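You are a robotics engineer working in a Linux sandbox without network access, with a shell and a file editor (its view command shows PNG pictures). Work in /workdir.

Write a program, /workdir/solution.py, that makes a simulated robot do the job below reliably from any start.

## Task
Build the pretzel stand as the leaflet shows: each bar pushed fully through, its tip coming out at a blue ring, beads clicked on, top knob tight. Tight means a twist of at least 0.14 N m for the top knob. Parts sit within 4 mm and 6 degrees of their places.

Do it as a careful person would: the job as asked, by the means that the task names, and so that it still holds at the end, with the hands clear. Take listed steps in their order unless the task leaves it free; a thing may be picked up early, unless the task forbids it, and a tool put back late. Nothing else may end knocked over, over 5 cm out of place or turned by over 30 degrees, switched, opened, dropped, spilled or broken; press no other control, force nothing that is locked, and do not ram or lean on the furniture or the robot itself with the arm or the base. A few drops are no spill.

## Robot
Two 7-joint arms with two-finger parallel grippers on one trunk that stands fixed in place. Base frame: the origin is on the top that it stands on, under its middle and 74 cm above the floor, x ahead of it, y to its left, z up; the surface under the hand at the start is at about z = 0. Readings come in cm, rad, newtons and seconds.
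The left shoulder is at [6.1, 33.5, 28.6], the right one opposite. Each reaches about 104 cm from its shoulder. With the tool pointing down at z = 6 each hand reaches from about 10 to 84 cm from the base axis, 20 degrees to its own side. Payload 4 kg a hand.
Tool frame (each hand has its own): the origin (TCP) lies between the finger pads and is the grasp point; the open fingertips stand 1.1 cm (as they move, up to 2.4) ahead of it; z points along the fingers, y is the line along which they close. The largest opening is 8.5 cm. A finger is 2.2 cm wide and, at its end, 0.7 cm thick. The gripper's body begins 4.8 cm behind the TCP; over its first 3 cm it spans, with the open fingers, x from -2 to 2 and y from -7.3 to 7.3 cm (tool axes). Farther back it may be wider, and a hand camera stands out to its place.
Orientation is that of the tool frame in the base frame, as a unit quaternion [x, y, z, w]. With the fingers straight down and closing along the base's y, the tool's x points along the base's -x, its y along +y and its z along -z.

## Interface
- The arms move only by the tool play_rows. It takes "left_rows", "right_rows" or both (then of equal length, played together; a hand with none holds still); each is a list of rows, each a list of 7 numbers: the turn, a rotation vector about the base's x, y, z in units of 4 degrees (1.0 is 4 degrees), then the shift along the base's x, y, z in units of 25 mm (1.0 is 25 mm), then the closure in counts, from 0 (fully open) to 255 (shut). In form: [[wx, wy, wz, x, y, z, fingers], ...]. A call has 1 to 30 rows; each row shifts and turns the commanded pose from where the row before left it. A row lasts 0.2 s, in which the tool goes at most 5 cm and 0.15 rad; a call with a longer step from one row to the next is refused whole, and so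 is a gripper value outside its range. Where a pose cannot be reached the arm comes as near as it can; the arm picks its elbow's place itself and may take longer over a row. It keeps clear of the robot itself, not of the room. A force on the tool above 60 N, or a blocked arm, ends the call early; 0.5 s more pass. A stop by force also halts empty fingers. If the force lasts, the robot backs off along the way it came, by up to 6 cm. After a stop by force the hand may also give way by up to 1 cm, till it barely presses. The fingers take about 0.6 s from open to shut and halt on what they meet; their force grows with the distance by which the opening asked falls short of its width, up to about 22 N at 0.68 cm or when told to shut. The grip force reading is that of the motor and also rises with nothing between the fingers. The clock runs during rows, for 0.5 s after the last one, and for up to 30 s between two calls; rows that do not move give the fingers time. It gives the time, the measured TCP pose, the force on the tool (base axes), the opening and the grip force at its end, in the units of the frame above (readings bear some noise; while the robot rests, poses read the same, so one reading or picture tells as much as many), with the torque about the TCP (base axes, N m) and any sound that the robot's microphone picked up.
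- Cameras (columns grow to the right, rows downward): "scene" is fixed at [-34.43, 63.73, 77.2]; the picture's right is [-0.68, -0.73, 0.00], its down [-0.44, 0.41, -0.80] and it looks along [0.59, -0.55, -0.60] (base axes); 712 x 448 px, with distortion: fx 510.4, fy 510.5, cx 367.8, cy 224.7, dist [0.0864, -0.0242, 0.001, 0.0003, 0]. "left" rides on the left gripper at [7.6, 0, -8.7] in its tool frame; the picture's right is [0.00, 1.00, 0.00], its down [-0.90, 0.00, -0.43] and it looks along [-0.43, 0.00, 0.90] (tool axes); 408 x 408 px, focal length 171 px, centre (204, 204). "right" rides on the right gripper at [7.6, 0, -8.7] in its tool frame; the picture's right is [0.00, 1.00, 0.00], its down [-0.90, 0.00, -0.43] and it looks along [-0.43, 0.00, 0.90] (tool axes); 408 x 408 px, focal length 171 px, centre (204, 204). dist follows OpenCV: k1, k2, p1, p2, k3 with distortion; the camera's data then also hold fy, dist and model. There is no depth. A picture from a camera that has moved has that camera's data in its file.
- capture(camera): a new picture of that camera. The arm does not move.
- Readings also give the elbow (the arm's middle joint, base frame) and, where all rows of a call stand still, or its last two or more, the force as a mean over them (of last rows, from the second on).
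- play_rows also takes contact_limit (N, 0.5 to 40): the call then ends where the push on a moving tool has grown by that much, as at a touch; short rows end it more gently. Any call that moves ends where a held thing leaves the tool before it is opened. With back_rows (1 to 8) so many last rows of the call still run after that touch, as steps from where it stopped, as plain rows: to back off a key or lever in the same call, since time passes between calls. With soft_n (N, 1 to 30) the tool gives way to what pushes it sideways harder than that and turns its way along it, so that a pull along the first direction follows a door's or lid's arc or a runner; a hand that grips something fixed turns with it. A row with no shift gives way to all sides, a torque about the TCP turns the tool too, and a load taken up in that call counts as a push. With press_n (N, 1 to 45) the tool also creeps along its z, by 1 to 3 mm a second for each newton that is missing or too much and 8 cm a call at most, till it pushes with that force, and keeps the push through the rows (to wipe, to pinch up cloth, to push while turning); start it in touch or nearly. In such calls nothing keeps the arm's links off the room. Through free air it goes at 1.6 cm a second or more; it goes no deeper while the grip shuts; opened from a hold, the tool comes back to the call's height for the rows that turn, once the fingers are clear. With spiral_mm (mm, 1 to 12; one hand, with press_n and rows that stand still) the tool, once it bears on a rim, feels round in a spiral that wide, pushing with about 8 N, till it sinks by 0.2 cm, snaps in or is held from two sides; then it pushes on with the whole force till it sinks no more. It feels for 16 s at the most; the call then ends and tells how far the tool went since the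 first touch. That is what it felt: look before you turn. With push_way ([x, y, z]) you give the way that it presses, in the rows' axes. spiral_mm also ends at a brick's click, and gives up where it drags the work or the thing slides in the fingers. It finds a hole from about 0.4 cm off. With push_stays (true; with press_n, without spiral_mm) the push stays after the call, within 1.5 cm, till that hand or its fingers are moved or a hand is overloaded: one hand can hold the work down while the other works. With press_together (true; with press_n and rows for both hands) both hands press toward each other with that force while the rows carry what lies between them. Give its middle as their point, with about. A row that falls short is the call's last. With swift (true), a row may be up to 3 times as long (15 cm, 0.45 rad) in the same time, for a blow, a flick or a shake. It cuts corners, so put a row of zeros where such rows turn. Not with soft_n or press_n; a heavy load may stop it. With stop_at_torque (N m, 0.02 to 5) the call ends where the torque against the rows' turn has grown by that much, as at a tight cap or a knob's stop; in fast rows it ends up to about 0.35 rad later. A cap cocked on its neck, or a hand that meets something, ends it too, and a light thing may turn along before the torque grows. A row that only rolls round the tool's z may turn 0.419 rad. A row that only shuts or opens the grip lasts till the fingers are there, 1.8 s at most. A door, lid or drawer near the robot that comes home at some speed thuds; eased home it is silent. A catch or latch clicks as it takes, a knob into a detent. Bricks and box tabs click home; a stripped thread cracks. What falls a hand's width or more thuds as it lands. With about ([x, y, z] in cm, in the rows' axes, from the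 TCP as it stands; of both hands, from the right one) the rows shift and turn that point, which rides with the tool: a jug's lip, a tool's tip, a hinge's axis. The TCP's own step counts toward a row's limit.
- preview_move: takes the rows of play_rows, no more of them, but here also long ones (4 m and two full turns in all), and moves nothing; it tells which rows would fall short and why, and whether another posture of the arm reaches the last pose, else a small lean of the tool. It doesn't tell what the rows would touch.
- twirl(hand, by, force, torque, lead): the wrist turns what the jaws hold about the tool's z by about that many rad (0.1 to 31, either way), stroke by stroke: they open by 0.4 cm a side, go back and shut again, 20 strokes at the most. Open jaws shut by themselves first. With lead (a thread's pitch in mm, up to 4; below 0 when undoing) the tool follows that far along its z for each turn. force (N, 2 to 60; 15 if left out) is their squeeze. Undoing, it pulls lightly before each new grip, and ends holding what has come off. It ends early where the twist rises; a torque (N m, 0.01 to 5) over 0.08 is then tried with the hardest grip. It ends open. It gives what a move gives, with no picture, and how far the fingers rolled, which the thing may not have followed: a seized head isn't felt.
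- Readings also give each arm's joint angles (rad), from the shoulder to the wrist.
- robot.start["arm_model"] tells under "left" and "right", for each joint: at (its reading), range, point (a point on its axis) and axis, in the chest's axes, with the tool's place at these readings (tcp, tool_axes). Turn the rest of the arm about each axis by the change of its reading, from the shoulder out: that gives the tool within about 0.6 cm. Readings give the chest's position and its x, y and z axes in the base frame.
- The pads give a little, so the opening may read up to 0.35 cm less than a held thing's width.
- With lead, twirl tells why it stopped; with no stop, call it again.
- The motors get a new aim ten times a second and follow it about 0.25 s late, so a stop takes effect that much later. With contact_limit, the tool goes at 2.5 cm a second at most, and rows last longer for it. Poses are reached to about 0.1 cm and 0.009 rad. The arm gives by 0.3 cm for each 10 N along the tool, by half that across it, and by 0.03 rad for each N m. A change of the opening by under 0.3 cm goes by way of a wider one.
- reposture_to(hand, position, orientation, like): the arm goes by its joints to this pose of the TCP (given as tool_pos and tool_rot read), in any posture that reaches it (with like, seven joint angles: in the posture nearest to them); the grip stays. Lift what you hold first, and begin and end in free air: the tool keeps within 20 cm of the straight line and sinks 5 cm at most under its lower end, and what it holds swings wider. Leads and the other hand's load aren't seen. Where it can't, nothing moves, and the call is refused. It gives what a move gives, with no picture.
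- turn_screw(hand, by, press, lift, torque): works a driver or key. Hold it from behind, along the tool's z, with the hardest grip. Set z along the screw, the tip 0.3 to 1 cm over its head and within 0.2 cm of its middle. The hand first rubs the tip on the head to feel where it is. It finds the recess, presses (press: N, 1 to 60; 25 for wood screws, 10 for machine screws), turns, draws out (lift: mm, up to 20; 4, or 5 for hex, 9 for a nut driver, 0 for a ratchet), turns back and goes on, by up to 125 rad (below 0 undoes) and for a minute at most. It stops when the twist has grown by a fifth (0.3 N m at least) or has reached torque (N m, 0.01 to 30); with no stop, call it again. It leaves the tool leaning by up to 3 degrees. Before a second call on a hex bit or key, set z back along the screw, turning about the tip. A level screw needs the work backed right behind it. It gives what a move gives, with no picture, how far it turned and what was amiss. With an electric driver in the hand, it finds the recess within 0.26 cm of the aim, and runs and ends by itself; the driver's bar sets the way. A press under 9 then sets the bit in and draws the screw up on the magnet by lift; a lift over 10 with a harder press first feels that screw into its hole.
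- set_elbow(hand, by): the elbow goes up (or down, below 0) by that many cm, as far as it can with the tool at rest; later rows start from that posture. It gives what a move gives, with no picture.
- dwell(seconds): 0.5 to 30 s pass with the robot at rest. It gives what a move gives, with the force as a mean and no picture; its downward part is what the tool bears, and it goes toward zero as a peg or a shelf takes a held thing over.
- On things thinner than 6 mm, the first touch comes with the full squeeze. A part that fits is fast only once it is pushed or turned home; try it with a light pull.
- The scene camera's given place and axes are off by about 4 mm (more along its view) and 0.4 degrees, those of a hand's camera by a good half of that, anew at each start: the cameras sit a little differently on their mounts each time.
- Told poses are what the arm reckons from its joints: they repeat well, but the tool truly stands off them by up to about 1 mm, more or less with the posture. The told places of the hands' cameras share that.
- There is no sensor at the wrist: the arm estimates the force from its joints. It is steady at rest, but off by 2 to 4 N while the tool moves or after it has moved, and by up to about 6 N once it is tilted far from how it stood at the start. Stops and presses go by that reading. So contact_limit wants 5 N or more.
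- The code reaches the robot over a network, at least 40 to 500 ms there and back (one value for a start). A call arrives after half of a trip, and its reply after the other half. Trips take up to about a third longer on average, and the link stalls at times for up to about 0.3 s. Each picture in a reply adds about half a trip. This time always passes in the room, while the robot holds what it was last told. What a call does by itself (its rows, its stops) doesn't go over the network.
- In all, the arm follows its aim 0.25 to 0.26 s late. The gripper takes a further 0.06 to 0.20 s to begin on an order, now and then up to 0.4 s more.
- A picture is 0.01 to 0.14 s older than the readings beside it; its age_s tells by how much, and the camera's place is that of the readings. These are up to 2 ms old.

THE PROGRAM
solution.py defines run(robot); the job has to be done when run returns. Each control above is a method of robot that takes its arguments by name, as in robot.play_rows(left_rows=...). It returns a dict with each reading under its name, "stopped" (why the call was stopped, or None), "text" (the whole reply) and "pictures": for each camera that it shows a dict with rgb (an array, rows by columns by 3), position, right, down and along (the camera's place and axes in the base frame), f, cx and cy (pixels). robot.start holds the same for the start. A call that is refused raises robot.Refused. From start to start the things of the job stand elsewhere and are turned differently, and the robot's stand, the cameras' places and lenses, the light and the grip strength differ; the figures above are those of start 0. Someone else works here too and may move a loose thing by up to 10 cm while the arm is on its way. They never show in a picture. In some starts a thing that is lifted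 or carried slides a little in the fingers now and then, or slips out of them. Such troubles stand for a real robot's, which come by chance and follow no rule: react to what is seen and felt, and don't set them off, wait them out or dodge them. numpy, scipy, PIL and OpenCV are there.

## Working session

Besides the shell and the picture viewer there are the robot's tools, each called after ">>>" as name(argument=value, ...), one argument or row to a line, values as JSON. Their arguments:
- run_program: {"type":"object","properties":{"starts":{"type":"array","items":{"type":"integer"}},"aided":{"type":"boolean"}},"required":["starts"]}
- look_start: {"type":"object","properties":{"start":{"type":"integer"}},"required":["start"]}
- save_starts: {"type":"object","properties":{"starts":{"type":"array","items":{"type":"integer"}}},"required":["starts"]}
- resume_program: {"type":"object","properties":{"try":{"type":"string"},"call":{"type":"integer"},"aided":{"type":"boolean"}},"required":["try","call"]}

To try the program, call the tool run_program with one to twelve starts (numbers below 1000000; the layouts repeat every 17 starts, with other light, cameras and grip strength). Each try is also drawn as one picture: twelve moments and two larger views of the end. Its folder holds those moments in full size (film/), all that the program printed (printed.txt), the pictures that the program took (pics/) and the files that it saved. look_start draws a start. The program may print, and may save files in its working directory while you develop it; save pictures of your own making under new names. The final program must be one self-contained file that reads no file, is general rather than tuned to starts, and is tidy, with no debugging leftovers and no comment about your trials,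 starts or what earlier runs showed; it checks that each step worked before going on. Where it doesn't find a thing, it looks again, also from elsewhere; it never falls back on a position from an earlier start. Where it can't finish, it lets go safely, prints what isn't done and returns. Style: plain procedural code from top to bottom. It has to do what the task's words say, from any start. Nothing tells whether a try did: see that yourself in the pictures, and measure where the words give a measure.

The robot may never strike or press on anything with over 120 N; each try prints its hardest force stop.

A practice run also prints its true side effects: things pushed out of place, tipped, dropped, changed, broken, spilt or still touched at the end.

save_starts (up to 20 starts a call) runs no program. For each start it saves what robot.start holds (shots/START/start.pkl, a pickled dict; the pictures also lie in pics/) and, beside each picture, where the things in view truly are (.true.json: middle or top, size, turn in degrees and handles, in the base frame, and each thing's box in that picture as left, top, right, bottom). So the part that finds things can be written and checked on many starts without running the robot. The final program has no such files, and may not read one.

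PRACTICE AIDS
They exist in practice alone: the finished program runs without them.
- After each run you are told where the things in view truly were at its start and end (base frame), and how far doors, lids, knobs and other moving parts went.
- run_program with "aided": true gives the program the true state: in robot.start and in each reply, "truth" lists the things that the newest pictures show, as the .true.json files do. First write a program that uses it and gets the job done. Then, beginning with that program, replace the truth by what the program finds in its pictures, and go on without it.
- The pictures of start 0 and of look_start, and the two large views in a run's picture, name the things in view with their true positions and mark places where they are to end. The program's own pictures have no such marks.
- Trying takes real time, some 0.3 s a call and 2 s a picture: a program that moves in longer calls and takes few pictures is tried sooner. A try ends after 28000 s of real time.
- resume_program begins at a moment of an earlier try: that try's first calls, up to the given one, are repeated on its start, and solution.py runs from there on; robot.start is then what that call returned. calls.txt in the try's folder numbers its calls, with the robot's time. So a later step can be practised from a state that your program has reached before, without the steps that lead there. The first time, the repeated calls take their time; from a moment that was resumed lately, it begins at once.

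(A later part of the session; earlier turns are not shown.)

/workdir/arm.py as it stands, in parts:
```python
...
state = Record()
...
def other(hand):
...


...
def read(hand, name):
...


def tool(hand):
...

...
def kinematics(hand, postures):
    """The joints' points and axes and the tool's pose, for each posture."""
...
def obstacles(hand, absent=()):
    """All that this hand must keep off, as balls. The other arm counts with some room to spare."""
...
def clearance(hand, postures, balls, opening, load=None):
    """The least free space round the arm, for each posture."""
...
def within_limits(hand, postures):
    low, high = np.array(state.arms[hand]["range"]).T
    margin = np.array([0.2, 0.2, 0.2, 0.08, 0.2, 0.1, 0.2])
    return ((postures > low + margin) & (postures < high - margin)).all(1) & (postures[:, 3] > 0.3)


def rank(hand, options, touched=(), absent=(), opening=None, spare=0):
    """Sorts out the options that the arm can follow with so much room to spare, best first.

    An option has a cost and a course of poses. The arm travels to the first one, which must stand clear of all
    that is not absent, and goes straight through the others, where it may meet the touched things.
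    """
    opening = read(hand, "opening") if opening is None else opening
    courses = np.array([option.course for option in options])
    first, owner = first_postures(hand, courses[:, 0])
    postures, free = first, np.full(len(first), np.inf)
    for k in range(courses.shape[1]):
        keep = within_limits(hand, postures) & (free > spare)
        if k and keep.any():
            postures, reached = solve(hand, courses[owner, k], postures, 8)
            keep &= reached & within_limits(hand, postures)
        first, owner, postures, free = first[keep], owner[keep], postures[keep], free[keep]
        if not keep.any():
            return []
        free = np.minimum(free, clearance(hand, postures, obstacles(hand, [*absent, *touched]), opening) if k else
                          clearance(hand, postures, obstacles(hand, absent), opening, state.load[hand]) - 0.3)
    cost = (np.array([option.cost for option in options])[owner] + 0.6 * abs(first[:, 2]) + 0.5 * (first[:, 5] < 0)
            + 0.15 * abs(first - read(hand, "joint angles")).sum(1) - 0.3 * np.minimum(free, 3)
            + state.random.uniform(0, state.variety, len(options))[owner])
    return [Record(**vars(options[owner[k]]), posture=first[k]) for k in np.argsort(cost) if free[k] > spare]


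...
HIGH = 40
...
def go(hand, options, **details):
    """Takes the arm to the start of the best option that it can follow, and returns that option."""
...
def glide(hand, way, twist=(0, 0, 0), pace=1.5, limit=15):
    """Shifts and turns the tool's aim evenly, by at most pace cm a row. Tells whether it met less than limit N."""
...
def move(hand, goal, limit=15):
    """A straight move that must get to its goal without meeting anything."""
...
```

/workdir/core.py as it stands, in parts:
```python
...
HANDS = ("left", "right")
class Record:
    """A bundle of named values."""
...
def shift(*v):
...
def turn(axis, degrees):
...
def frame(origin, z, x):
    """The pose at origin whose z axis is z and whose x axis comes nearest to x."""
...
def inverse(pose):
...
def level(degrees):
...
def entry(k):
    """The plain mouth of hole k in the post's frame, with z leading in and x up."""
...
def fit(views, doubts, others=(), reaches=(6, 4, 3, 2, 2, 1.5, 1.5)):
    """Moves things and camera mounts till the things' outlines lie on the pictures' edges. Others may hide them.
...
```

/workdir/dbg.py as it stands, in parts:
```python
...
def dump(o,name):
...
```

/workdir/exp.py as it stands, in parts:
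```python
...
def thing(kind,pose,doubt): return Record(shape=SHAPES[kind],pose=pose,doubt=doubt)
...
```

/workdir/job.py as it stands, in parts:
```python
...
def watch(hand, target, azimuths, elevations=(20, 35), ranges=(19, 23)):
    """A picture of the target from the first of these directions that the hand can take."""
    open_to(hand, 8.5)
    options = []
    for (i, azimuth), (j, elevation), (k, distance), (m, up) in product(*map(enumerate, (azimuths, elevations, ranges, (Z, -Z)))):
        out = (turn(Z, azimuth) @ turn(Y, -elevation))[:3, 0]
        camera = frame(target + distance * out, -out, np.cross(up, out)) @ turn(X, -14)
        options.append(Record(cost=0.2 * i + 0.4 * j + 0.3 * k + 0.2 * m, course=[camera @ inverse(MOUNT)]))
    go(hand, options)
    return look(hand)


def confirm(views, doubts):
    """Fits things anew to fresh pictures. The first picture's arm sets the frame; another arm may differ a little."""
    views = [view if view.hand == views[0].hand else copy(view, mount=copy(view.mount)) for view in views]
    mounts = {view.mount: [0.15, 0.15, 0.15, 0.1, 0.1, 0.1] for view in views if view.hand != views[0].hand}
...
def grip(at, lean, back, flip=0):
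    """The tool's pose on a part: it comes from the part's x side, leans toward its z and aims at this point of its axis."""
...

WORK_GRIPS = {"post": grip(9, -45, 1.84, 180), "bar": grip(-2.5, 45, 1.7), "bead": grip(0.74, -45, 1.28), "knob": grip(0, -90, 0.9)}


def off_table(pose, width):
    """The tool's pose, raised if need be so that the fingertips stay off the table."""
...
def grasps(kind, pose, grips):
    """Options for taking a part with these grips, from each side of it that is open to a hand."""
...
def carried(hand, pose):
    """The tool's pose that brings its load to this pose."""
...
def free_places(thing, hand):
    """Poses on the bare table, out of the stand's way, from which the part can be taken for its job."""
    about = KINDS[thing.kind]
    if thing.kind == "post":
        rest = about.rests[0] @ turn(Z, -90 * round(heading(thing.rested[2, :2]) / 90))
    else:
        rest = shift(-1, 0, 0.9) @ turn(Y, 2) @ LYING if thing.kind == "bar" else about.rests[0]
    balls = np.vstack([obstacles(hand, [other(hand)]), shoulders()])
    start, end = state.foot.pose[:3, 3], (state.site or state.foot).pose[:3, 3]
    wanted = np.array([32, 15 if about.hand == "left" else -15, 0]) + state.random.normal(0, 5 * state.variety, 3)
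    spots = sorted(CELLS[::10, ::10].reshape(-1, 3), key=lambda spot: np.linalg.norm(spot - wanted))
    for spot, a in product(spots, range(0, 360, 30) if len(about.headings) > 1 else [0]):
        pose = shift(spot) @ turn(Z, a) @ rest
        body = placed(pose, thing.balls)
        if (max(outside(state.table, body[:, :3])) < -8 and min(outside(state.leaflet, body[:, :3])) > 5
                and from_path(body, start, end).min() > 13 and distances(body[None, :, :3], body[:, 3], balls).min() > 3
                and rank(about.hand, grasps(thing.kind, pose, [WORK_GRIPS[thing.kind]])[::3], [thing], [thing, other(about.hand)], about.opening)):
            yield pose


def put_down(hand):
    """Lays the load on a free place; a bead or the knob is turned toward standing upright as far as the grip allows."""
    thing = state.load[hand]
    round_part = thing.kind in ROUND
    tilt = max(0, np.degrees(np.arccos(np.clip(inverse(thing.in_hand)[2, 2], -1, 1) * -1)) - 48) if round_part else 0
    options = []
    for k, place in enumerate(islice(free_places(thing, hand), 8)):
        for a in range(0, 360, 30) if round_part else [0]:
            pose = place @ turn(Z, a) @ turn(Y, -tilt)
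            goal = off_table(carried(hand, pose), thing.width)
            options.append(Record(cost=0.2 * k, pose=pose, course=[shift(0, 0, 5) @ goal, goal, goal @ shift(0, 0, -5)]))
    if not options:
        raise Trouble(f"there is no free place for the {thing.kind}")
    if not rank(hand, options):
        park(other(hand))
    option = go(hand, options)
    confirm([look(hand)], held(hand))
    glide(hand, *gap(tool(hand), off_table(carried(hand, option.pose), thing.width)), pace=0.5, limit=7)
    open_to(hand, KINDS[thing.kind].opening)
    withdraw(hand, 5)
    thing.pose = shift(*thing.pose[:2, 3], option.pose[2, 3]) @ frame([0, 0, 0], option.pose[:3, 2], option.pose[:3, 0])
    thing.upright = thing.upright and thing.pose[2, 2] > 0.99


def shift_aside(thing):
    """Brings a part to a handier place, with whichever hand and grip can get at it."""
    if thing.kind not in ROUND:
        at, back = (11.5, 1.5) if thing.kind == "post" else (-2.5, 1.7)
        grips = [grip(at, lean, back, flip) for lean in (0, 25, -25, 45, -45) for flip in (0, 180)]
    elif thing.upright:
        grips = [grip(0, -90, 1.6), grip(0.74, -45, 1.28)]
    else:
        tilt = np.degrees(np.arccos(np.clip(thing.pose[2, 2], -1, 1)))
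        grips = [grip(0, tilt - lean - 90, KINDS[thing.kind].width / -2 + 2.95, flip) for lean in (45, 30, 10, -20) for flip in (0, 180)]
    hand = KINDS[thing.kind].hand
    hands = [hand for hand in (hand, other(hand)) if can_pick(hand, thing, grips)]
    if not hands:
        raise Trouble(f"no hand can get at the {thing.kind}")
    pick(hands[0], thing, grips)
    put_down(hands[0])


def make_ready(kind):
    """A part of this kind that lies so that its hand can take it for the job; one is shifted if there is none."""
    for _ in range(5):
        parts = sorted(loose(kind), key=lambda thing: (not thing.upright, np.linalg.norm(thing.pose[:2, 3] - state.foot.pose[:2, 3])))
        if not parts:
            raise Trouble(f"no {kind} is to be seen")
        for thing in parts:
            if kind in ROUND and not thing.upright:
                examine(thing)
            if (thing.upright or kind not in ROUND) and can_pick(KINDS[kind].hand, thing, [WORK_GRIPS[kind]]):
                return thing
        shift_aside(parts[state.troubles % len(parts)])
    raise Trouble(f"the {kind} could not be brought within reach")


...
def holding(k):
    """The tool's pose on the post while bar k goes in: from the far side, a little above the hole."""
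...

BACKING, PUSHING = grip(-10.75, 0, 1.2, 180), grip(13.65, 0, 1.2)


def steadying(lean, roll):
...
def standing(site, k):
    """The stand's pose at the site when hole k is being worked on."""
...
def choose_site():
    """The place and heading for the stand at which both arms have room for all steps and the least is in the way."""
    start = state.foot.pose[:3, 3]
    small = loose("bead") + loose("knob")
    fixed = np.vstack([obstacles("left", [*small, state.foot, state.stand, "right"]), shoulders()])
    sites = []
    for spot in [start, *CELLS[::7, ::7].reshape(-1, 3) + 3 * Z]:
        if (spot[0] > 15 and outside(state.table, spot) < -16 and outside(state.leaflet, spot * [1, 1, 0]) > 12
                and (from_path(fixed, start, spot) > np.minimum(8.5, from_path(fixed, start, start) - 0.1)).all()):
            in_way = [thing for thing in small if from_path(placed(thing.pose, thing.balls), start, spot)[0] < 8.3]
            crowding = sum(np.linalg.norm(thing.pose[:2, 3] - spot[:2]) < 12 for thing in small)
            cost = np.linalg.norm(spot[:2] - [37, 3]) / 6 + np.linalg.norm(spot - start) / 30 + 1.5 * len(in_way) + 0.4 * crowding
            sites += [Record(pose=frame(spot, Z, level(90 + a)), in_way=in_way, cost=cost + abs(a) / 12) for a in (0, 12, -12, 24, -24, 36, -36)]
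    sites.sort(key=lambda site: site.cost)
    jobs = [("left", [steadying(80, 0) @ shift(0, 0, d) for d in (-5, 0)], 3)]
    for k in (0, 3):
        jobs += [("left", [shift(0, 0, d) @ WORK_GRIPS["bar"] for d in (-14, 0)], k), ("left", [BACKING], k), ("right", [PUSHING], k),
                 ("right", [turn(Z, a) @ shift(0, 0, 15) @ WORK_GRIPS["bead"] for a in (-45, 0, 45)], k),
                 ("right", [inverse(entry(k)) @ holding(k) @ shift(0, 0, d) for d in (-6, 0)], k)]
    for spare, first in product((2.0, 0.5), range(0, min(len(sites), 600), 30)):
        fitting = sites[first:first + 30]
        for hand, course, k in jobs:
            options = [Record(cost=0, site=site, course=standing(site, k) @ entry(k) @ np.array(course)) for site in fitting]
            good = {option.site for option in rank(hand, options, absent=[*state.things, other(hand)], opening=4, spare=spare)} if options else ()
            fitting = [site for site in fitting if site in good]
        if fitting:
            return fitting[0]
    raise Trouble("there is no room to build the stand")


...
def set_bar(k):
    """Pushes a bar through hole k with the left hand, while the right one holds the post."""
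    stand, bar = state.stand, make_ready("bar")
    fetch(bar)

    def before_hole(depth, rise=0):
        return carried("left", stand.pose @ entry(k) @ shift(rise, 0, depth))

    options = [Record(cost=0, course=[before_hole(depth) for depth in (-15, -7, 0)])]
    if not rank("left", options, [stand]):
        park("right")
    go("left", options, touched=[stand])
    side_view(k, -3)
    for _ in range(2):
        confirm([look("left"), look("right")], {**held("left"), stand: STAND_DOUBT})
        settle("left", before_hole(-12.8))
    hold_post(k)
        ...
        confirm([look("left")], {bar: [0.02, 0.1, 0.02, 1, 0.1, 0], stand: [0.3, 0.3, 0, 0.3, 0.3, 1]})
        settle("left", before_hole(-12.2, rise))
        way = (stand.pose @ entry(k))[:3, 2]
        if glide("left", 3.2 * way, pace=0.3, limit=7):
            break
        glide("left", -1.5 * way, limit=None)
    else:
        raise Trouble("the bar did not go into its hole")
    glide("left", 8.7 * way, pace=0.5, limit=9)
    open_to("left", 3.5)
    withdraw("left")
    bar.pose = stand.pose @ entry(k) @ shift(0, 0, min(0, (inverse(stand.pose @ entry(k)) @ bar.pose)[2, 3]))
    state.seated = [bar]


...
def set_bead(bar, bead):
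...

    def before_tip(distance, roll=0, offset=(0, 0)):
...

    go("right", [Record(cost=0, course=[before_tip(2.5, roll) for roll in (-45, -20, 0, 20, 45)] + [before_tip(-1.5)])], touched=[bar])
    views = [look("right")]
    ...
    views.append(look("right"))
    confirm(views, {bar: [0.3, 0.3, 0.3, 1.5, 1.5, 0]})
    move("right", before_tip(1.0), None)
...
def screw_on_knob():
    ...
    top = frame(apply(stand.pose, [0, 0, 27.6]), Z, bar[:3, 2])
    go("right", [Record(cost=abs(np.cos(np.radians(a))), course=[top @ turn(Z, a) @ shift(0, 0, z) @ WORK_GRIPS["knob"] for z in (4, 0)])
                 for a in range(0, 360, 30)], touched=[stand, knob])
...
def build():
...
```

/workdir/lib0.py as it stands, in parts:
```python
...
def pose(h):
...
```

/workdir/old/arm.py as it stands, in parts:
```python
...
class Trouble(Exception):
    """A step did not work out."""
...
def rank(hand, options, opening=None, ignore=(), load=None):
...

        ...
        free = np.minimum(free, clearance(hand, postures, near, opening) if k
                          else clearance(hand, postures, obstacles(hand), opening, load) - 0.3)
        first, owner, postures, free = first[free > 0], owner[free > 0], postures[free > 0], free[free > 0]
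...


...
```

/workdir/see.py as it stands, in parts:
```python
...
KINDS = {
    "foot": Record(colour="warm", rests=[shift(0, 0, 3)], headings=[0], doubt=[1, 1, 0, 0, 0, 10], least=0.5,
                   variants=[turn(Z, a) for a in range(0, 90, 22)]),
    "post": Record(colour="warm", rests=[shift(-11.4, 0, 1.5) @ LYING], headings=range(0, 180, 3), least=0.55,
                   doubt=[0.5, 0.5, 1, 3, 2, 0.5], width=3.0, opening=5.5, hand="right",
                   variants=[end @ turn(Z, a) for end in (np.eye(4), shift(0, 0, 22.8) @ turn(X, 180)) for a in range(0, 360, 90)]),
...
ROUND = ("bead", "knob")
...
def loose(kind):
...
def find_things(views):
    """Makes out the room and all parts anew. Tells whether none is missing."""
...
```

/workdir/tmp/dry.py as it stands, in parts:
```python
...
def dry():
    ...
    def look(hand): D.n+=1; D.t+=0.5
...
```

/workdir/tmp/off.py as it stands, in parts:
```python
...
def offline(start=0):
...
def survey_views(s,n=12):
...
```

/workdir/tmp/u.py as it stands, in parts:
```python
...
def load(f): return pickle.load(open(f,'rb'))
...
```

View /workdir/tmp/a.png

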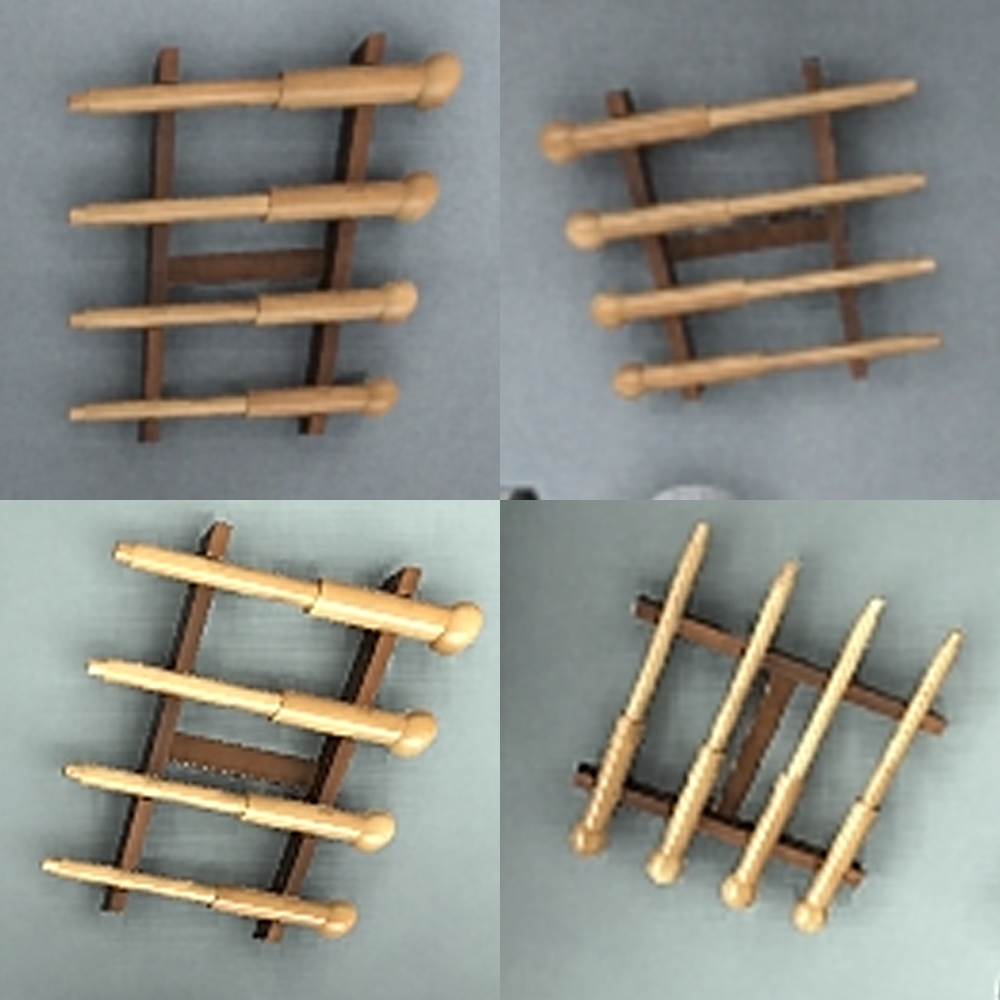

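```bash
cd /workdir && cat > tmp/cal.py <<'EOF'
exec(open('/workdir/tmp/off.py').read())
for s in map(int,sys.argv[1:]):
    vs=survey_views(s); ok=find_things(vs)
    if True:
        doubts={t:KINDS[t.kind].doubt for t in state.things}
        doubts[loose('post')[0]]=[0,1,1,3,0,0] if abs(loose('post')[0].pose[2,0])>0.7 else [1,0,1,0,3,0]
        loose('post')[0].pose[2,3]=1.5
        fit(vs,{**doubts,**{state.mount[h]:[0.3]*6 for h in HANDS}},reaches=(8,8,6,4,3,2,2,1.5,1.5)); ok2=find_things(vs)
    print(s,ok,ok2,' '.join(f"{t.kind}z{t.pose[2,3]:.1f}m{t.match:.2f}" for t in state.things),len(state.clutter),flush=True)
    for t in loose('bar'): t.pose=frame([*t.pose[:2,3],2.0],t.pose[:3,2]*[1,1,0],Z)
    pickle.dump({k:v for k,v in vars(state).items() if k in('things','foot','table','room','leaflet','clutter')},open(f'/workdir/tmp/found{s}.pkl','wb'))
EOF
export OMP_NUM_THREADS=1 OPENBLAS_NUM_THREADS=1; (python3 tmp/cal.py 0 1 2 3 4 5 6 7 8 > tmp/o1.txt 2>&1 &  python3 tmp/cal.py 9 10 11 12 13 14 15 16 > tmp/o2.txt 2>&1; wait); cat tmp/o1.txt tmp/o2.txt
cat > tmp/d2.py <<'EOF'
__name__='x'
exec(open('/workdir/tmp/dry.py').read())
for s in range(17):
    offline(s); vars(state).update(pickle.load(open(f'/workdir/tmp/found{s}.pkl','rb')))
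    out=[]
    for b in sorted(loose('bar'),key=lambda b:-b.pose[0,3]):
        def f(l):
            ok=[]
            for a in (0,20,-20,35,-35,45,-45,55,-55):
                goal=off_table(b.pose@turn(Z,a)@grip(-2.5,l,1.7),1.5)
                if rank('left',[Record(cost=0,course=[goal @ shift(0, 0, -6), goal, shift(0, 0, 6) @ goal])],[b],['right'],3.5): ok.append(a)
            return str(ok[0]) if ok else '--'
        out.append(f"({b.pose[0,3]:.0f},{b.pose[1,3]:.0f}):{f(45)}/{f(30)}"); state.things.remove(b)
    print(s,' '.join(out))
EOF
python3 tmp/d2.py
```

```text
0 True True footz3.0m0.99 postz1.7m0.89 barz2.0m1.00 barz2.0m1.00 barz1.9m0.99 barz1.9m0.99 knobz1.8m0.96 beadz1.0m0.90 beadz1.1m0.94 beadz1.1m0.98 beadz1.1m0.94 30
1 True True footz3.0m0.96 postz1.5m0.90 barz2.1m0.98 barz2.2m0.98 barz1.8m0.98 barz2.1m0.98 knobz1.8m0.87 beadz1.1m0.99 beadz1.1m0.95 beadz1.0m1.00 beadz1.0m0.96 67
2 True True footz3.0m1.00 postz1.5m0.91 barz2.1m1.00 barz2.0m1.00 barz2.1m1.00 barz2.1m0.99 knobz1.8m0.95 beadz1.0m0.97 beadz1.0m0.96 beadz1.0m0.92 beadz1.0m0.94 43
3 True True footz3.0m1.00 postz1.7m0.91 barz1.9m0.97 barz1.9m0.91 barz2.0m0.90 barz1.9m0.87 knobz1.8m0.87 beadz1.1m0.98 beadz1.0m0.97 beadz1.0m0.94 beadz1.0m0.93 30
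4 True True footz3.0m1.00 postz1.5m0.92 barz2.0m0.99 barz1.8m0.98 barz1.9m0.99 barz1.9m0.99 knobz1.8m0.93 beadz1.0m0.97 beadz1.0m0.96 beadz1.0m0.99 beadz1.0m0.96 37
5 True True footz3.0m1.00 postz1.5m0.91 barz2.0m0.98 barz1.9m0.94 barz2.0m0.97 barz1.9m0.98 knobz1.8m0.83 beadz1.0m0.94 beadz1.0m0.93 beadz1.0m0.96 beadz1.0m0.97 44
6 True True footz3.0m0.99 postz1.6m0.86 barz1.9m0.95 barz1.8m0.97 barz1.9m0.96 barz1.8m0.98 knobz1.8m0.66 beadz1.1m0.71 beadz1.0m0.89 beadz1.0m0.63 beadz1.1m0.64 32
7 True True footz3.0m0.98 postz1.6m0.88 barz1.8m0.98 barz1.9m0.99 barz1.9m0.95 barz2.0m0.99 knobz1.8m0.77 beadz1.0m0.81 beadz1.1m0.87 beadz1.1m0.80 beadz1.1m0.88 35
8 True True footz3.0m1.00 postz1.6m0.90 barz1.9m1.00 barz1.8m1.00 barz1.8m1.00 barz1.8m1.00 knobz1.8m0.98 beadz1.1m1.00 beadz1.1m0.97 beadz1.0m0.94 beadz1.0m0.93 35
9 True True footz3.0m0.97 postz1.6m0.90 barz2.0m0.99 barz1.9m0.99 barz1.9m1.00 barz1.9m0.99 knobz1.8m0.88 beadz1.0m0.98 beadz1.1m0.91 beadz1.1m0.93 beadz1.0m0.91 31
10 True True footz3.0m0.99 postz1.5m0.84 barz1.8m1.00 barz1.9m0.98 barz1.9m0.97 barz1.8m1.00 knobz1.8m0.94 beadz1.1m0.89 beadz1.1m0.91 beadz1.1m0.94 beadz1.1m0.55 42
11 True True footz3.0m0.99 postz1.6m0.87 barz1.9m0.97 barz1.9m0.93 barz1.8m0.99 barz1.9m0.99 knobz1.8m0.88 beadz1.0m0.94 beadz1.0m0.90 beadz1.0m0.96 beadz1.0m0.96 35
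12 True True footz3.0m0.99 postz1.6m0.91 barz1.8m0.99 barz1.8m0.99 barz1.8m0.99 barz1.7m0.98 knobz1.8m0.78 beadz1.0m0.83 beadz1.0m0.87 beadz1.0m0.87 beadz1.0m0.92 49
13 True True footz3.0m1.00 postz1.7m0.92 barz2.1m1.00 barz2.0m1.00 barz2.0m1.00 barz2.0m0.99 knobz1.8m0.96 beadz1.0m0.99 beadz1.0m0.98 beadz1.0m0.92 beadz1.0m0.92 39
14 True True footz3.0m1.00 postz1.5m0.90 barz2.0m1.00 barz2.0m1.00 barz2.0m1.00 barz2.0m0.99 knobz1.8m0.95 beadz1.1m0.96 beadz1.1m0.95 beadz1.0m0.93 beadz1.0m0.94 26
15 True True footz3.0m1.00 postz1.6m0.95 barz1.9m0.96 barz1.9m0.92 barz2.0m0.90 barz2.0m0.95 knobz1.8m0.98 beadz1.1m0.97 beadz1.1m0.98 beadz1.1m0.99 beadz1.1m0.98 51
16 False True footz3.0m1.00 postz1.5m0.89 barz2.1m0.92 barz2.1m0.93 barz2.1m0.89 barz2.0m0.90 knobz1.8m0.97 beadz1.0m0.98 beadz1.0m0.98 beadz1.0m0.99 beadz1.0m0.88 45
0 (36,27):0/0 (31,27):0/0 (26,26):0/-- (21,26):-20/-20
1 (30,27):0/0 (25,28):0/-20 (20,28):0/-- (15,29):-20/-35
2 (34,36):0/0 (29,37):0/0 (24,38):0/0 (19,38):0/0
3 (41,28):0/0 (36,27):0/0 (31,26):0/-- (26,26):-20/-20
4 (36,29):0/0 (31,28):0/-20 (26,27):--/-20 (21,26):-20/-35
5 (34,22):0/0 (29,25):0/0 (25,27):0/0 (21,30):0/0
6 (33,45):0/0 (28,44):0/0 (23,43):0/0 (18,42):0/0
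7 (36,24):0/0 (31,27):0/0 (27,29):0/0 (22,32):0/0
8 (33,25):-20/-20 (28,23):--/-20 (23,21):--/-- (19,19):--/--
9 (37,30):0/0 (33,27):-20/-20 (28,25):--/-- (24,23):--/-35
10 (52,49):--/0 (47,51):0/0 (42,52):0/0 (37,54):0/0
11 (32,24):0/0 (28,27):0/0 (23,30):0/0 (19,32):0/0
12 (40,45):0/0 (34,46):0/0 (29,47):0/0 (24,48):0/0
13 (29,26):-35/-35 (25,23):--/-35 (21,20):--/-- (16,18):--/--
14 (40,49):0/0 (35,48):0/0 (30,47):0/0 (25,46):0/0
15 (32,24):0/0 (27,26):0/0 (22,28):0/-- (17,29):0/-20
16 (39,27):0/0 (34,28):0/0 (28,29):0/0 (23,30):0/-20
```

```bash
cd /workdir && python3 - <<'EOF'
def rep(a,b):
    global s
    assert s.count(a)>=1,a
    s=s.replace(a,b)
s=open('arm.py').read()
rep('''    opening = read(hand, "opening") if opening is None else opening
''','''    opening = read(hand, "opening") if opening is None else opening
    load = None if state.load[hand] in absent else state.load[hand]
''')
rep('opening, state.load[hand]) - 0.3)','opening, load) - 0.3)')
open('arm.py','w').write(s)
s=open('job.py').read()
rep('''WORK_GRIPS = {"post": grip(9, -45, 1.84, 180), "bar": grip(-2.5, 45, 1.7), "bead": grip(0.74, -45, 1.28), "knob": grip(0, -90, 0.9)}
''','''BAR_GRIP, BEAD_GRIP, KNOB_GRIP = grip(-2.5, 45, 1.7), grip(0.74, -45, 1.28), grip(0, -90, 0.9)
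WORK_GRIPS = {"post": [grip(9, -45, 1.84, 180)], "bar": [BAR_GRIP, grip(-2.5, 30, 1.6)], "bead": [BEAD_GRIP], "knob": [KNOB_GRIP]}
''')
rep('[WORK_GRIPS[thing.kind]]','WORK_GRIPS[thing.kind]')
rep('[WORK_GRIPS[kind]]','WORK_GRIPS[kind]')
rep('WORK_GRIPS["bar"]','BAR_GRIP'); rep('WORK_GRIPS["bead"]','BEAD_GRIP'); rep('WORK_GRIPS["knob"]','KNOB_GRIP')
rep('grasps(thing.kind, pose, WORK_GRIPS[thing.kind])[::3]','grasps(thing.kind, pose, WORK_GRIPS[thing.kind][:1])[::5]')
rep('grips = [grip(0, -90, 1.6), grip(0.74, -45, 1.28)]','grips = [grip(0, -90, 1.6), BEAD_GRIP]')
rep('''    jobs = [("left", [steadying(80, 0) @ shift(0, 0, d) for d in (-5, 0)], 3)]
''','''    jobs = [("right", [inverse(entry(3)) @ shift(0, 0, z) @ KNOB_GRIP for z in (33, 24)], 3),
            ("left", [steadying(80, 0) @ shift(0, 0, d) for d in (-5, 0)], 3)]
''')
rep('for a in (-45, 0, 45)], k)','for a in (0, -30, -60)], k)')
rep('for d in (-14, 0)], k)','for d in (-15, -3)], k)')
rep('for depth in (-15, -7, 0)]','for depth in (-15, -9, -3)]')
rep('glide("left", 8.7 * way, pace=0.5, limit=9)','glide("left", 6 * way, pace=0.5, limit=9)')
a=s.index('    go("right", [Record(cost=0, course=[before_tip(2.5, roll)'); b=s.index('    confirm(views, {bar: [0.3')
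s=s[:a]+'''    option = go("right", [Record(cost=k, course=[before_tip(2.5, roll) for roll in np.linspace(*rolls, 4)] + [before_tip(-1.5)])
                          for k, rolls in enumerate([(-40, 40), (-50, 20), (-60, 0), (60, 0), (-30, 15), (30, -15)])], touched=[bar])
    views = [look("right")]
    for pose in option.course[1:4]:
        move("right", pose, None)
    views.append(look("right"))
'''+s[b:]
rep('''        parts = sorted(loose(kind), key=lambda thing: (not thing.upright, np.linalg.norm(thing.pose[:2, 3] - state.foot.pose[:2, 3])))
''','''        parts = sorted(loose(kind), key=lambda thing: (kind in ROUND and not thing.upright, -thing.pose[0, 3]))
''')
open('job.py','w').write(s)
EOF
export OMP_NUM_THREADS=1 OPENBLAS_NUM_THREADS=1; (timeout 570 python3 tmp/dry.py 0 1 2 3 4 5 6 7 8 > tmp/o1.txt 2>&1 &  timeout 570 python3 tmp/dry.py 9 10 11 12 13 14 15 16 > tmp/o2.txt 2>&1; wait); cat tmp/o1.txt tmp/o2.txt
```

```text
   !! row short left [-1.14  0.82 -0.45  2.45 -0.54  0.52  2.8 ] ['fetch', 'pick', 'glide', '<genexpr>']
0 OK site (array([37.2,  1.9]), 90) calls 480 t 835 cpu 12
   !! row short left [ 0.51  0.78 -0.39  0.41  0.3   1.97  2.47] ['<module>', 'glide', '<genexpr>']
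  - shift_aside ['knob'] 798 24
1 OK site (array([35.1,  1.9]), 90) calls 512 t 894 cpu 13
   !! row short right [ 0.99  0.37  0.    2.45 -2.33  0.54 -0.32] ['set_post', 'withdraw', 'glide', '<genexpr>']
2 OK site (array([37.2,  4. ]), 90) calls 502 t 915 cpu 16
3 OK site (array([37.2, -0.2]), 90) calls 494 t 876 cpu 14
   !! row short left [ 0.62  0.83 -0.07  0.34  0.05  1.98  2.5 ] ['<module>', 'glide', '<genexpr>']
  - shift_aside ['bar'] 446 64
4 TROUBLE the left arm finds no way to its place ['make_ready:210', 'shift_aside:196', 'put_down:172', 'go:257'] site (array([33. ,  1.9]), 90) calls 266 t 469 cpu 10
5 OK site (array([35.1,  1.9]), 90) calls 492 t 857 cpu 15
  - shift_aside ['knob'] 784 94
6 OK site (array([37.2,  6.1]), 90) calls 504 t 873 cpu 16
7 OK site (array([35.1, -2.3]), 90) calls 494 t 879 cpu 12
  - shift_aside ['bar'] 454 114
  - shift_aside ['bar'] 645 116
8 OK site (array([33. ,  1.9]), 90) calls 514 t 887 cpu 13
  - shift_aside ['bar'] 436 9
9 TROUBLE the left arm finds no way to its place ['make_ready:210', 'shift_aside:196', 'put_down:172', 'go:257'] site (array([35.1,  1.9]), 90) calls 266 t 466 cpu 9
  - shift_aside ['post'] 4 10
10 TROUBLE there is no room to build the stand ['<module>:52', 'build:589', 'slide_stand:308', 'choose_site:298'] site None calls 47 t 80 cpu 14
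  - shift_aside ['post'] 5 24
  - shift_aside ['knob'] 913 43
11 OK site (array([37.2,  4. ]), 90) calls 550 t 997 cpu 21
12 OK site (array([37.2,  4. ]), 90) calls 501 t 907 cpu 15
   !! row short left [ 0.57  0.84 -0.26  0.28  0.21  2.03  2.49] ['<module>', 'glide', '<genexpr>']
  - shift_aside ['bar'] 428 69
  - shift_aside ['bar'] 621 73
13 OK site (array([33. ,  1.9]), 90) calls 507 t 862 cpu 18
14 OK site (array([37.2,  4. ]), 90) calls 498 t 910 cpu 14
15 OK site (array([37.2,  1.9]), 90) calls 486 t 861 cpu 12
16 OK site (array([35.1,  1.9]), 90) calls 505 t 884 cpu 13
```

```bash
cd /workdir && cat > tmp/d4.py <<'EOF'
__name__='x'
exec(open('/workdir/tmp/dry.py').read())
s=int(sys.argv[1]); offline(s); vars(state).update(pickle.load(open(f'/workdir/tmp/found{s}.pkl','rb'))); D=dry()
print(state.arms['left']['range'],state.arms['left']['point'][:2],state.arms['right']['point'][:2]); print(state.table); print(state.leaflet); print([(t.kind,t.pose[:2,3]) for t in state.things])
jobs = [("right", [inverse(entry(3)) @ shift(0, 0, z) @ KNOB_GRIP for z in (33, 24)], 3),("left", [steadying(80, 0) @ shift(0, 0, d) for d in (-5, 0)], 3)]
for k in (0, 3):
    jobs += [("left", [shift(0, 0, d) @ BAR_GRIP for d in (-15, -3)], k), ("left", [BACKING], k), ("right", [PUSHING], k),
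             ("right", [turn(Z, a) @ shift(0, 0, 15) @ BEAD_GRIP for a in (0, -30, -60)], k),
             ("right", [inverse(entry(k)) @ holding(k) @ shift(0, 0, d) for d in (-6, 0)], k)]
for h in (90,70,50,30):
  xs=range(48,15,-4); ys=range(40,-10,-4)
  sites=[Record(pose=frame([x,y,3],Z,level(h)),bad='') for x in xs for y in ys]
  for j,(hand,course,k) in enumerate(jobs):
    options = [Record(cost=0, site=site, course=standing(site, k) @ entry(k) @ np.array(course)) for site in sites]
    good = {option.site for option in rank(hand, options, absent=[*state.things, other(hand)], opening=4, spare=0.5)}
    for t in sites:
        if t not in good: t.bad+='KSbkpehBKPEH'[j]
  print('h',h,' '.join(f'{y:5d}' for y in ys))
  for i,x in enumerate(xs): print(f'{x:4d}',' '.join(f"{(t.bad or '.')[:5]:>5}" for t in sites[i*len(ys):(i+1)*len(ys)]))
EOF
export OMP_NUM_THREADS=1 OPENBLAS_NUM_THREADS=1; python3 tmp/d4.py 10; ls shots/10/pics
```

```text
[[-3.05433, 3.05433], [-2.19911, 2.19911], [-3.05433, 3.05433], [0.03491, 2.53073], [-3.05433, 3.05433], [-2.04204, 2.04204], [-3.05433, 3.05433]] [[6.0, 33.0, -12.83], [6.01, 33.54, 0.0]] [[6.0, -33.0, -12.83], [6.39, -33.37, 0.0]]
[[ 0.71 -0.7   0.   42.74]
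 [-0.7  -0.71  0.   29.33]
 [-0.71  0.7  -0.   36.27]
 [ 0.7   0.71 -0.   94.87]]
[[ -0.69   0.57   0.45 -19.81]
 [  0.     0.     1.    27.  ]
 [  0.64   0.77  -0.    92.89]
 [ -0.64  -0.77   0.   -48.18]]
[('foot', array([27.65, 28.42])), ('post', array([35.09, 15.2 ])), ('bar', array([47.04, 50.61])), ('bar', array([42.19, 52.49])), ('bar', array([37.49, 54.36])), ('bar', array([51.89, 48.71])), ('knob', array([10.37, 17.58])), ('bead', array([19.6 , 12.07])), ('bead', array([15.12,  9.35])), ('bead', array([ 3.9 , 11.66])), ('bead', array([-14.08,   8.98]))]
h 90    40    36    32    28    24    20    16    12     8     4     0    -4    -8
  48 KSpeP  KePE  KePE  KpeE KehEH KehEH KehEH KpehP bpehP bkpeh pehPE Kbpeh Kbpeh
  44 KSpeP  KePE   KeE   KeE   KeE KehEH KehEH  ehEH pehPE pehPE pehPE pehPE KpehP
  40  KePE   KeE   KeE   KeE   KeE   KeE  ehEH  ehEH  ehEH pehPE pehPE pehPE pehPE
  36  KePE   KeE   KeE   KeE   KeE   KeE    eE  ehEH  ehEH  ehEH pehPE pehPE pehPE
  32     K   KeE   KeE   KeE   KeE    eE    eE    eE  ehEH  ehEH  ehEH pehPE pehPE
  28    KS     K   KeE   KeE   KeE    eE    eE   beE   beE SbehE SbehE SbehE Sbpeh
  24    KS     K     K  KkeE   keE   keE  bkeE   beE SbeEH SbehE SbehE SbehP SbehP
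  20    KS     K    Kk    Kk   keE  bkeE  bkeE SbkeB Sbkeh SbehB SbehB SbehB Sbpeh
  16 KSphP KSkhH   KkH  KkBK SbkeB SbkeB SbkeB Sbkeh Sbkeh Sbkeh SbehB Sbpeh KSbpe
h 70    40    36    32    28    24    20    16    12     8     4     0    -4    -8
  48 KSbpe KSbeB KSeBE KSeBE  KSeE   KeE   KeE Kbkeh bkpeh Sbkpe KSbpe KSbkp KSbkp
  44 KSbeB KSeBP KSeBE  KSeE   KeE   KeE   KeE    eE  ehEH pehPE bpehP Sbpeh KSbpe
  40  KSBP KSeBE  KSeE   KeE   KeE   KeE    eE    eE    eE  ehEH pehPE bpehP pehPE
  36  KSBP   KSB  KSeE   KeE   KeE   KeE    eE    eE    eE   eEH  ehEH pehPE pehPE
  32   KSB    KS    KS   KeE   KeE    eE    eE    eE   eEH  ehEH   ehE  ehEH pehPE
  28  KSeB    KS     K     K   KeE    eE    eE   eEH  ehEH  ehEH  ehEH ehPEH ehPEH
  24   KSe   KSe     K     K     e    eE   eEH  ehEH  ehEH ehPEH ehPEH ehPEH pehPE
  20 KSpeh KSehE   KeE   Kke   keE   keE   keE  ehEH behPE behPE ehPEH ehPEH pehPE
  16 KSpeh KSpeh KkehE KkehE kehEH kehEH  bkeE bkehE bkehE behPE SbehP Sbpeh KSbpe
h 50    40    36    32    28    24    20    16    12     8     4     0    -4    -8
  48 KSbpB KSbBP  KSbB KSbeB KSbeB KSbeB KSbke KSbke SbkeB SbkeB KSbkp KSbkp KSbkp
  44 KSbeB KSbBP  KSbB  KSbB KSbeB KSeBE KSeBE SbkeB SbkeE SbkeB SbkeB KSbkp KSbkp
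  40 KSbeB KSbeB KSbeB  KSeB  KSeB KSeBE   SeE    eE  beEH behEH SbehB SbehE KSbpe
  36 KSbeB KSbeB  KSeB  KSeB  KSeB  KSeE    eE    eE   eEH behEH behEH behPE SbehE
  32 KSeBE KSeBE KSeBE  KSeE  KSeE    eE    eE    eE  ehEH  ehEH behPE  ehEH behPE
  28 KSehB KSeBE  KSeE  KSeE  KSeE    eE    eE    eE  ehEH  ehEH ehPEH ehPEH pehPE
  24 KSpeh KSpeh  KSeE  KSeE  ehEH  ehEH  ehEH    eE  ehEH  ehEH  ehEH ehPEH pehPE
  20 KSpeh KSpeh KSpeh KSehE  ehEH  ehEH  ehEH  ehEH  ehEH  ehEH ehPEH ehPEH pehPE
  16 KSpeh KSpeh KSpeh KkehE kehEH kpehP kpehP pehPE pehPE pehPE  ehEH ehPEH KpehP
h 30    40    36    32    28    24    20    16    12     8     4     0    -4    -8
  48 KSbpe KSbeB KSbeB KSbeB KSbke KSbke KSbke KSbke SbkeB SbkeB KSbke KSbke KSbkp
  44 KSbpe KSbeB KSbeB KSbeB KSbeB KSbke KSbke SbkeB SbkeB SbkeB SbkeB KSbke KSbke
  40 KSbpe KSbeB KSbeB KSbeB KSbeB KSbeB SbkeB SbeBE SbkeB SbkeB SbehB Sbkeh KSbke
  36 KSbeB KSbeB KSbeB KSbeB KSbeB KSeBE SbeBE SbeBE SbeBE SbeBE SbehB SbehB Sbkeh
  32 KSbpe KSbeh KSeBE KSeBE KSeBE  SeBE SehBE SbehB  SbeE  SbeE SbehE SbehB SbehB
  28 KSpeh KSpeh KSpeh KSeBE KSeBE SehEH SehEH SehEH SbehE  SbeE SbehE SbehE SbehB
  24 KSpeh KSpeh KSpeh  KSeE  SeEH SehEH  ehEH  ehEH  ehEH SehEH SehEH SbehP SehPE
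  20 KSpeh KSpeh KSpeh KSpeh SehEH  ehEH  ehEH pehPE pehPE pehPE   ehE SehPE SpehP
  16 KSpeh KSpeh KSpeh KSpeh   eEH  ehEH pehPE pehPE pehPE pehPE pehPE   ehE KSpeh
000_left.json
000_left.png
000_left.true.json
000_right.json
000_right.png
000_right.true.json
000_scene.json
000_scene.png
000_scene.true.json
```

View /workdir/shots/10/pics/000_scene.png

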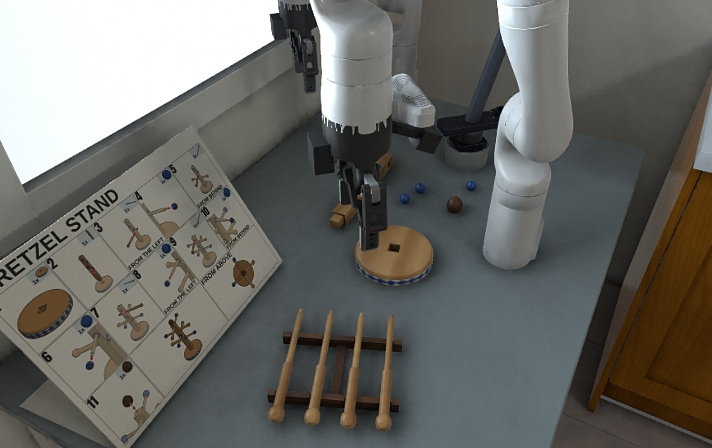

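```bash
cd /workdir && python3 - <<'EOF'
def rep(a,b):
    global s
    assert s.count(a)>=1,a
    s=s.replace(a,b)
s=open('arm.py').read()
rep('[0.2, 0.2, 0.2, 0.08, 0.2, 0.1, 0.2]','[0.2, 0.2, 0.2, 0.04, 0.2, 0.1, 0.2]')
open('arm.py','w').write(s)
s=open('job.py').read()
a=s.index('    jobs = [("right", [inverse(entry(3))'); b=s.index('        if fitting:\n')
s=s[:a]+'''    jobs = [("right", 3, [[inverse(entry(3)) @ turn(Z, a) @ shift(0, 0, z) @ KNOB_GRIP for z in (33, 24)] for a in (0, 180)]),
            ("left", 3, [[steadying(80, 0) @ shift(0, 0, d) for d in (-5, 0)]])]
    for k in (0, 3):
        jobs += [("left", k, [[shift(0, 0, d) @ BAR_GRIP for d in (-15, -3)]]), ("left", k, [[BACKING]]), ("right", k, [[PUSHING]]),
                 ("right", k, [[inverse(entry(k)) @ holding(k) @ shift(0, 0, d) for d in (-6, 0)]]),
                 ("right", k, [[turn(Z, a) @ shift(0, 0, 15) @ BEAD_GRIP for a in (*rolls, 0)] for rolls in BEAD_ROLLS[:5]])]
    for spare, first in product((2.0, 0.5), range(0, min(len(sites), 900), 30)):
        fitting = sites[first:first + 30]
        for hand, k, courses in jobs:
            options = [Record(cost=0, site=site, course=standing(site, k) @ entry(k) @ np.array(course))
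                       for site, course in product(fitting, courses)]
            good = rank(hand, options, absent=[*state.things, other(hand)], opening=4, spare=spare) if options else []
            fitting = [site for site in fitting if any(option.site is site for option in good)]
'''+s[b:]
rep('''BACKING, PUSHING = grip(-10.75, 0, 1.2, 180), grip(13.65, 0, 1.2)
''','''BACKING, PUSHING = grip(-10.75, 0, 1.2, 180), grip(13.65, 0, 1.2)
BEAD_ROLLS = [(-40, 40), (-50, 20), (50, -20), (-60, 0), (60, 0), (-30, 15), (30, -15)]
''')
rep('enumerate([(-40, 40), (-50, 20), (-60, 0), (60, 0), (-30, 15), (30, -15)])','enumerate(BEAD_ROLLS)')
a=s.index('    options = []\n    for k, place in enumerate(islice(free_places'); b=s.index('    if not rank(hand, options):\n        park')
s=s[:a]+'''    options = []
    for k, place in enumerate(islice(free_places(thing, hand), 150)):
        poses = [place @ turn(Z, a) @ turn(Y, -tilt) for a in (range(0, 360, 30) if round_part else [0])]
        ways = [Record(cost=0.1 * k, pose=pose, course=[shift(0, 0, 5) @ goal, goal, goal @ shift(0, 0, -5)])
                for pose in poses for goal in [off_table(carried(hand, pose), thing.width)]]
        if rank(hand, ways, absent=[other(hand)]):
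            options += ways
        if len(options) >= 4 * len(ways):
            break
    if not options:
        raise Trouble(f"there is no free place for the {thing.kind}")
'''+s[b:]
open('job.py','w').write(s)
EOF
export OMP_NUM_THREADS=1 OPENBLAS_NUM_THREADS=1; (timeout 570 python3 tmp/dry.py 0 1 2 3 4 5 6 7 8 > tmp/o1.txt 2>&1 &  timeout 570 python3 tmp/dry.py 9 10 11 12 13 14 15 16 > tmp/o2.txt 2>&1; wait); cat tmp/o1.txt tmp/o2.txt
```

```text
0 OK site (array([37.2,  1.9]), 90) calls 487 t 853 cpu 14
   !! row short left [ 0.51  0.78 -0.39  0.41  0.3   1.97  2.47] ['<module>', 'glide', '<genexpr>']
  - shift_aside ['knob'] 798 23
1 OK site (array([35.1,  1.9]), 90) calls 510 t 895 cpu 11
2 OK site (array([37.2,  4. ]), 90) calls 500 t 902 cpu 12
3 OK site (array([37.2, -0.2]), 90) calls 497 t 879 cpu 10
   !! row short left [ 0.62  0.83 -0.07  0.34  0.05  1.98  2.5 ] ['<module>', 'glide', '<genexpr>']
  - shift_aside ['bar'] 448 54
4 TROUBLE the left arm finds no way to its place ['make_ready:213', 'shift_aside:199', 'put_down:175', 'go:257'] site (array([33. ,  1.9]), 90) calls 265 t 467 cpu 15
5 OK site (array([35.1,  1.9]), 90) calls 489 t 860 cpu 11
  - shift_aside ['knob'] 793 85
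6 OK site (array([37.2,  6.1]), 90) calls 502 t 880 cpu 14
7 OK site (array([35.1, -2.3]), 90) calls 494 t 883 cpu 12
  - shift_aside ['bar'] 452 108
  - shift_aside ['bar'] 645 111
8 OK site (array([33. ,  1.9]), 90) calls 510 t 886 cpu 17
  - shift_aside ['bar'] 437 8
9 TROUBLE the left arm finds no way to its place ['build:597', 'build_level:484', 'set_bar:398', 'go:257'] site (array([35.1,  1.9]), 90) calls 382 t 657 cpu 17
  - shift_aside ['post'] 4 18
10 TROUBLE there is no room to build the stand ['<module>:52', 'build:594', 'slide_stand:313', 'choose_site:303'] site None calls 48 t 80 cpu 19
  - shift_aside ['post'] 5 37
  - shift_aside ['knob'] 886 49
11 OK site (array([37.2,  4. ]), 90) calls 542 t 972 cpu 14
12 OK site (array([37.2,  4. ]), 90) calls 498 t 899 cpu 15
   !! row short left [ 0.57  0.84 -0.26  0.28  0.21  2.03  2.49] ['<module>', 'glide', '<genexpr>']
  - shift_aside ['bar'] 460 76
  - shift_aside ['bar'] 654 80
13 OK site (array([33. ,  1.9]), 90) calls 520 t 904 cpu 19
14 OK site (array([37.2,  4. ]), 90) calls 509 t 935 cpu 15
15 OK site (array([37.2,  1.9]), 90) calls 486 t 863 cpu 13
16 OK site (array([35.1,  1.9]), 90) calls 493 t 875 cpu 13
```

```bash
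cd /workdir && cat > tmp/d5.py <<'EOF'
__name__='x'
exec(open('/workdir/tmp/dry.py').read())
s=int(sys.argv[1]); offline(s); vars(state).update(pickle.load(open(f'/workdir/tmp/found{s}.pkl','rb'))); D=dry()
for hand in HANDS: glide(hand, (HIGH - tool(hand)[2, 3]) * Z, limit=None)
_fw=find_way
def find_way(hand,goal):
    t=time.process_time(); p=_fw(hand,goal)
    if p is None or len(p)>2:
        q=read(hand,'joint angles'); a=(obstacles(hand),read(hand,'opening'),state.load[hand])
        print('FAIL' if p is None else 'via',hand,q,goal,tool(hand)[:3,3],kinematics(hand,goal[None])[2][0,:3,3],clearance(hand,np.linspace(q,goal,9),*a),round(time.process_time()-t,1),tool(other(hand))[:3,3])
    return p
try: build()
except Trouble as e: print(e)
EOF
export OMP_NUM_THREADS=1 OPENBLAS_NUM_THREADS=1; python3 tmp/d5.py 4 | tail -12 | cut -c1-260;  python3 tmp/d5.py 9 | tail -5| cut -c1-260
```

```text
via right [1.79 0.13 0.   2.47 1.51 0.95 0.65] [ 0.27  0.16  0.    2.24 -1.1   0.87 -1.03] [24.14  1.29 27.31] [33.   -3.64 25.24] [3.79 3.67 5.84 9.54 6.9  9.   9.05 5.03 2.87] 0.1 [33.  19.9 18.7]
via left [-0.12  0.2   0.    2.3   2.19 -1.03 -0.77] [ 0.47  0.16  0.    2.13 -0.    0.86 -2.04] [33.   14.34 22.94] [33.   19.15 18.7 ] [2.59 7.87 7.12 3.18 1.64 2.44 5.62 8.32 2.07] 0.0 [33.   0.6 21. ]
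via right [ 0.27  0.16  0.    2.24 -1.1   0.87 -1.03] [ 1.25  0.78  0.45  2.19  0.41  0.78 -2.6 ] [33.   -3.64 25.24] [ 31.08 -26.27   6.94] [2.37 0.46 0.88 3.07 4.67 4.55 2.22 1.02 1.79] 0.2 [33.   13.55 18.7 ]
via right [ 0.67  0.24  0.    2.01  0.    0.89 -2.24] [ 0.5   0.75  0.    1.12 -0.51  1.83 -0.75] [ 33.   -11.55  18.7 ] [36.92  0.85 27.33] [3.7  3.02 2.71 2.34 2.7  2.65 2.28 2.63 3.19] 0.0 [30.15 39.47 40.  ]
via right [ 0.5   0.75  0.    1.12 -0.51  1.83 -0.75] [ 0.91  0.31  0.    1.33  0.    1.5  -0.91] [36.92  0.85 27.33] [33.   1.9 35.5] [2.16 1.46 1.02 0.89 1.13 1.75 2.7  3.95 5.44] 0.0 [30.15 39.47 40.  ]
  - shift_aside ['bar'] 448 8
via left [-0.27 -0.15  0.    1.7  -0.    1.6  -2.35] [0.71 0.46 0.   2.31 0.39 0.76 0.33] [30.15 39.47 40.  ] [26.25 26.26  8.98] [14.5  15.12 14.97 15.21 10.59  5.67  1.53  0.34  1.  ] 0.1 [33.   1.9 35.5]
FAIL left [0.65 0.42 0.   2.37 0.43 0.74 0.35] [ 0.36  0.9  -0.45  1.46 -0.17  0.78 -1.57] [25.77 28.75  9.54] [ 43.64 -10.36   7.88] [ 2.66 -0.65 -2.19 -4.13 -3.78 -2.17 -3.76 -0.89  1.16] 1.0 [33.   1.9 35.5]
FAIL left [0.65 0.42 0.   2.37 0.43 0.74 0.35] [ 0.35  1.08 -0.45  1.03 -0.03  1.29 -1.13] [25.77 28.75  9.54] [48.64 -6.36  7.88] [ 2.66 -1.42 -4.08 -3.29 -2.02 -3.05 -1.87  2.    3.25] 1.0 [33.   1.9 35.5]
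FAIL left [0.65 0.42 0.   2.37 0.43 0.74 0.35] [ 0.15  1.05 -0.9   1.45  0.39  0.82 -1.99] [25.77 28.75  9.54] [ 43.64 -10.36   7.88] [ 2.66 -1.02 -2.57 -4.36 -2.99 -2.69 -2.74 -0.26  1.16] 1.2 [33.   1.9 35.5]
FAIL left [0.65 0.42 0.   2.37 0.43 0.74 0.35] [ 0.34  0.94 -0.45  1.36 -0.15  0.86 -1.57] [25.77 28.75  9.54] [ 46.64 -10.36   7.88] [ 2.66 -0.77 -2.5  -4.27 -2.78 -2.54 -3.89  0.36  3.61] 1.1 [33.   1.9 35.5]
the left arm finds no way to its place
FAIL left [ 2.68  0.66  0.45  2.42  0.48  0.67 -2.71] [-0.37  0.18  0.    2.12 -0.76  1.29  2.33] [ 7.34 13.    8.74] [35.1  22.12 27.21] [ 2.57  1.1  -3.7  -2.3  -3.03 -0.13  6.37  2.46  3.01] 1.2 [35.1  1.9 35.5]
FAIL left [ 2.68  0.66  0.45  2.42  0.48  0.67 -2.71] [ 0.02  0.19  0.45  2.13 -0.8   1.35  2.4 ] [ 7.34 13.    8.74] [35.1  22.12 27.21] [ 2.57  1.27 -3.82 -0.98 -2.26 -0.26  5.84  2.26  3.01] 1.3 [35.1  1.9 35.5]
FAIL left [ 2.68  0.66  0.45  2.42  0.48  0.67 -2.71] [-0.37  0.18  0.    2.12  2.38 -1.29 -0.81] [ 7.34 13.    8.74] [35.04 22.16 27.17] [ 2.57 -4.91 -3.68  0.02 -0.94 -3.05 -2.73  0.4   3.05] 1.1 [35.1  1.9 35.5]
FAIL left [ 2.68  0.66  0.45  2.42  0.48  0.67 -2.71] [-0.75  0.21 -0.45  2.1  -0.7   1.22  2.25] [ 7.34 13.    8.74] [35.1  22.12 27.21] [ 2.57  0.97 -3.54 -3.56 -3.71  0.1   5.65  2.71  3.01] 1.3 [35.1  1.9 35.5]
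the left arm finds no way to its place
```

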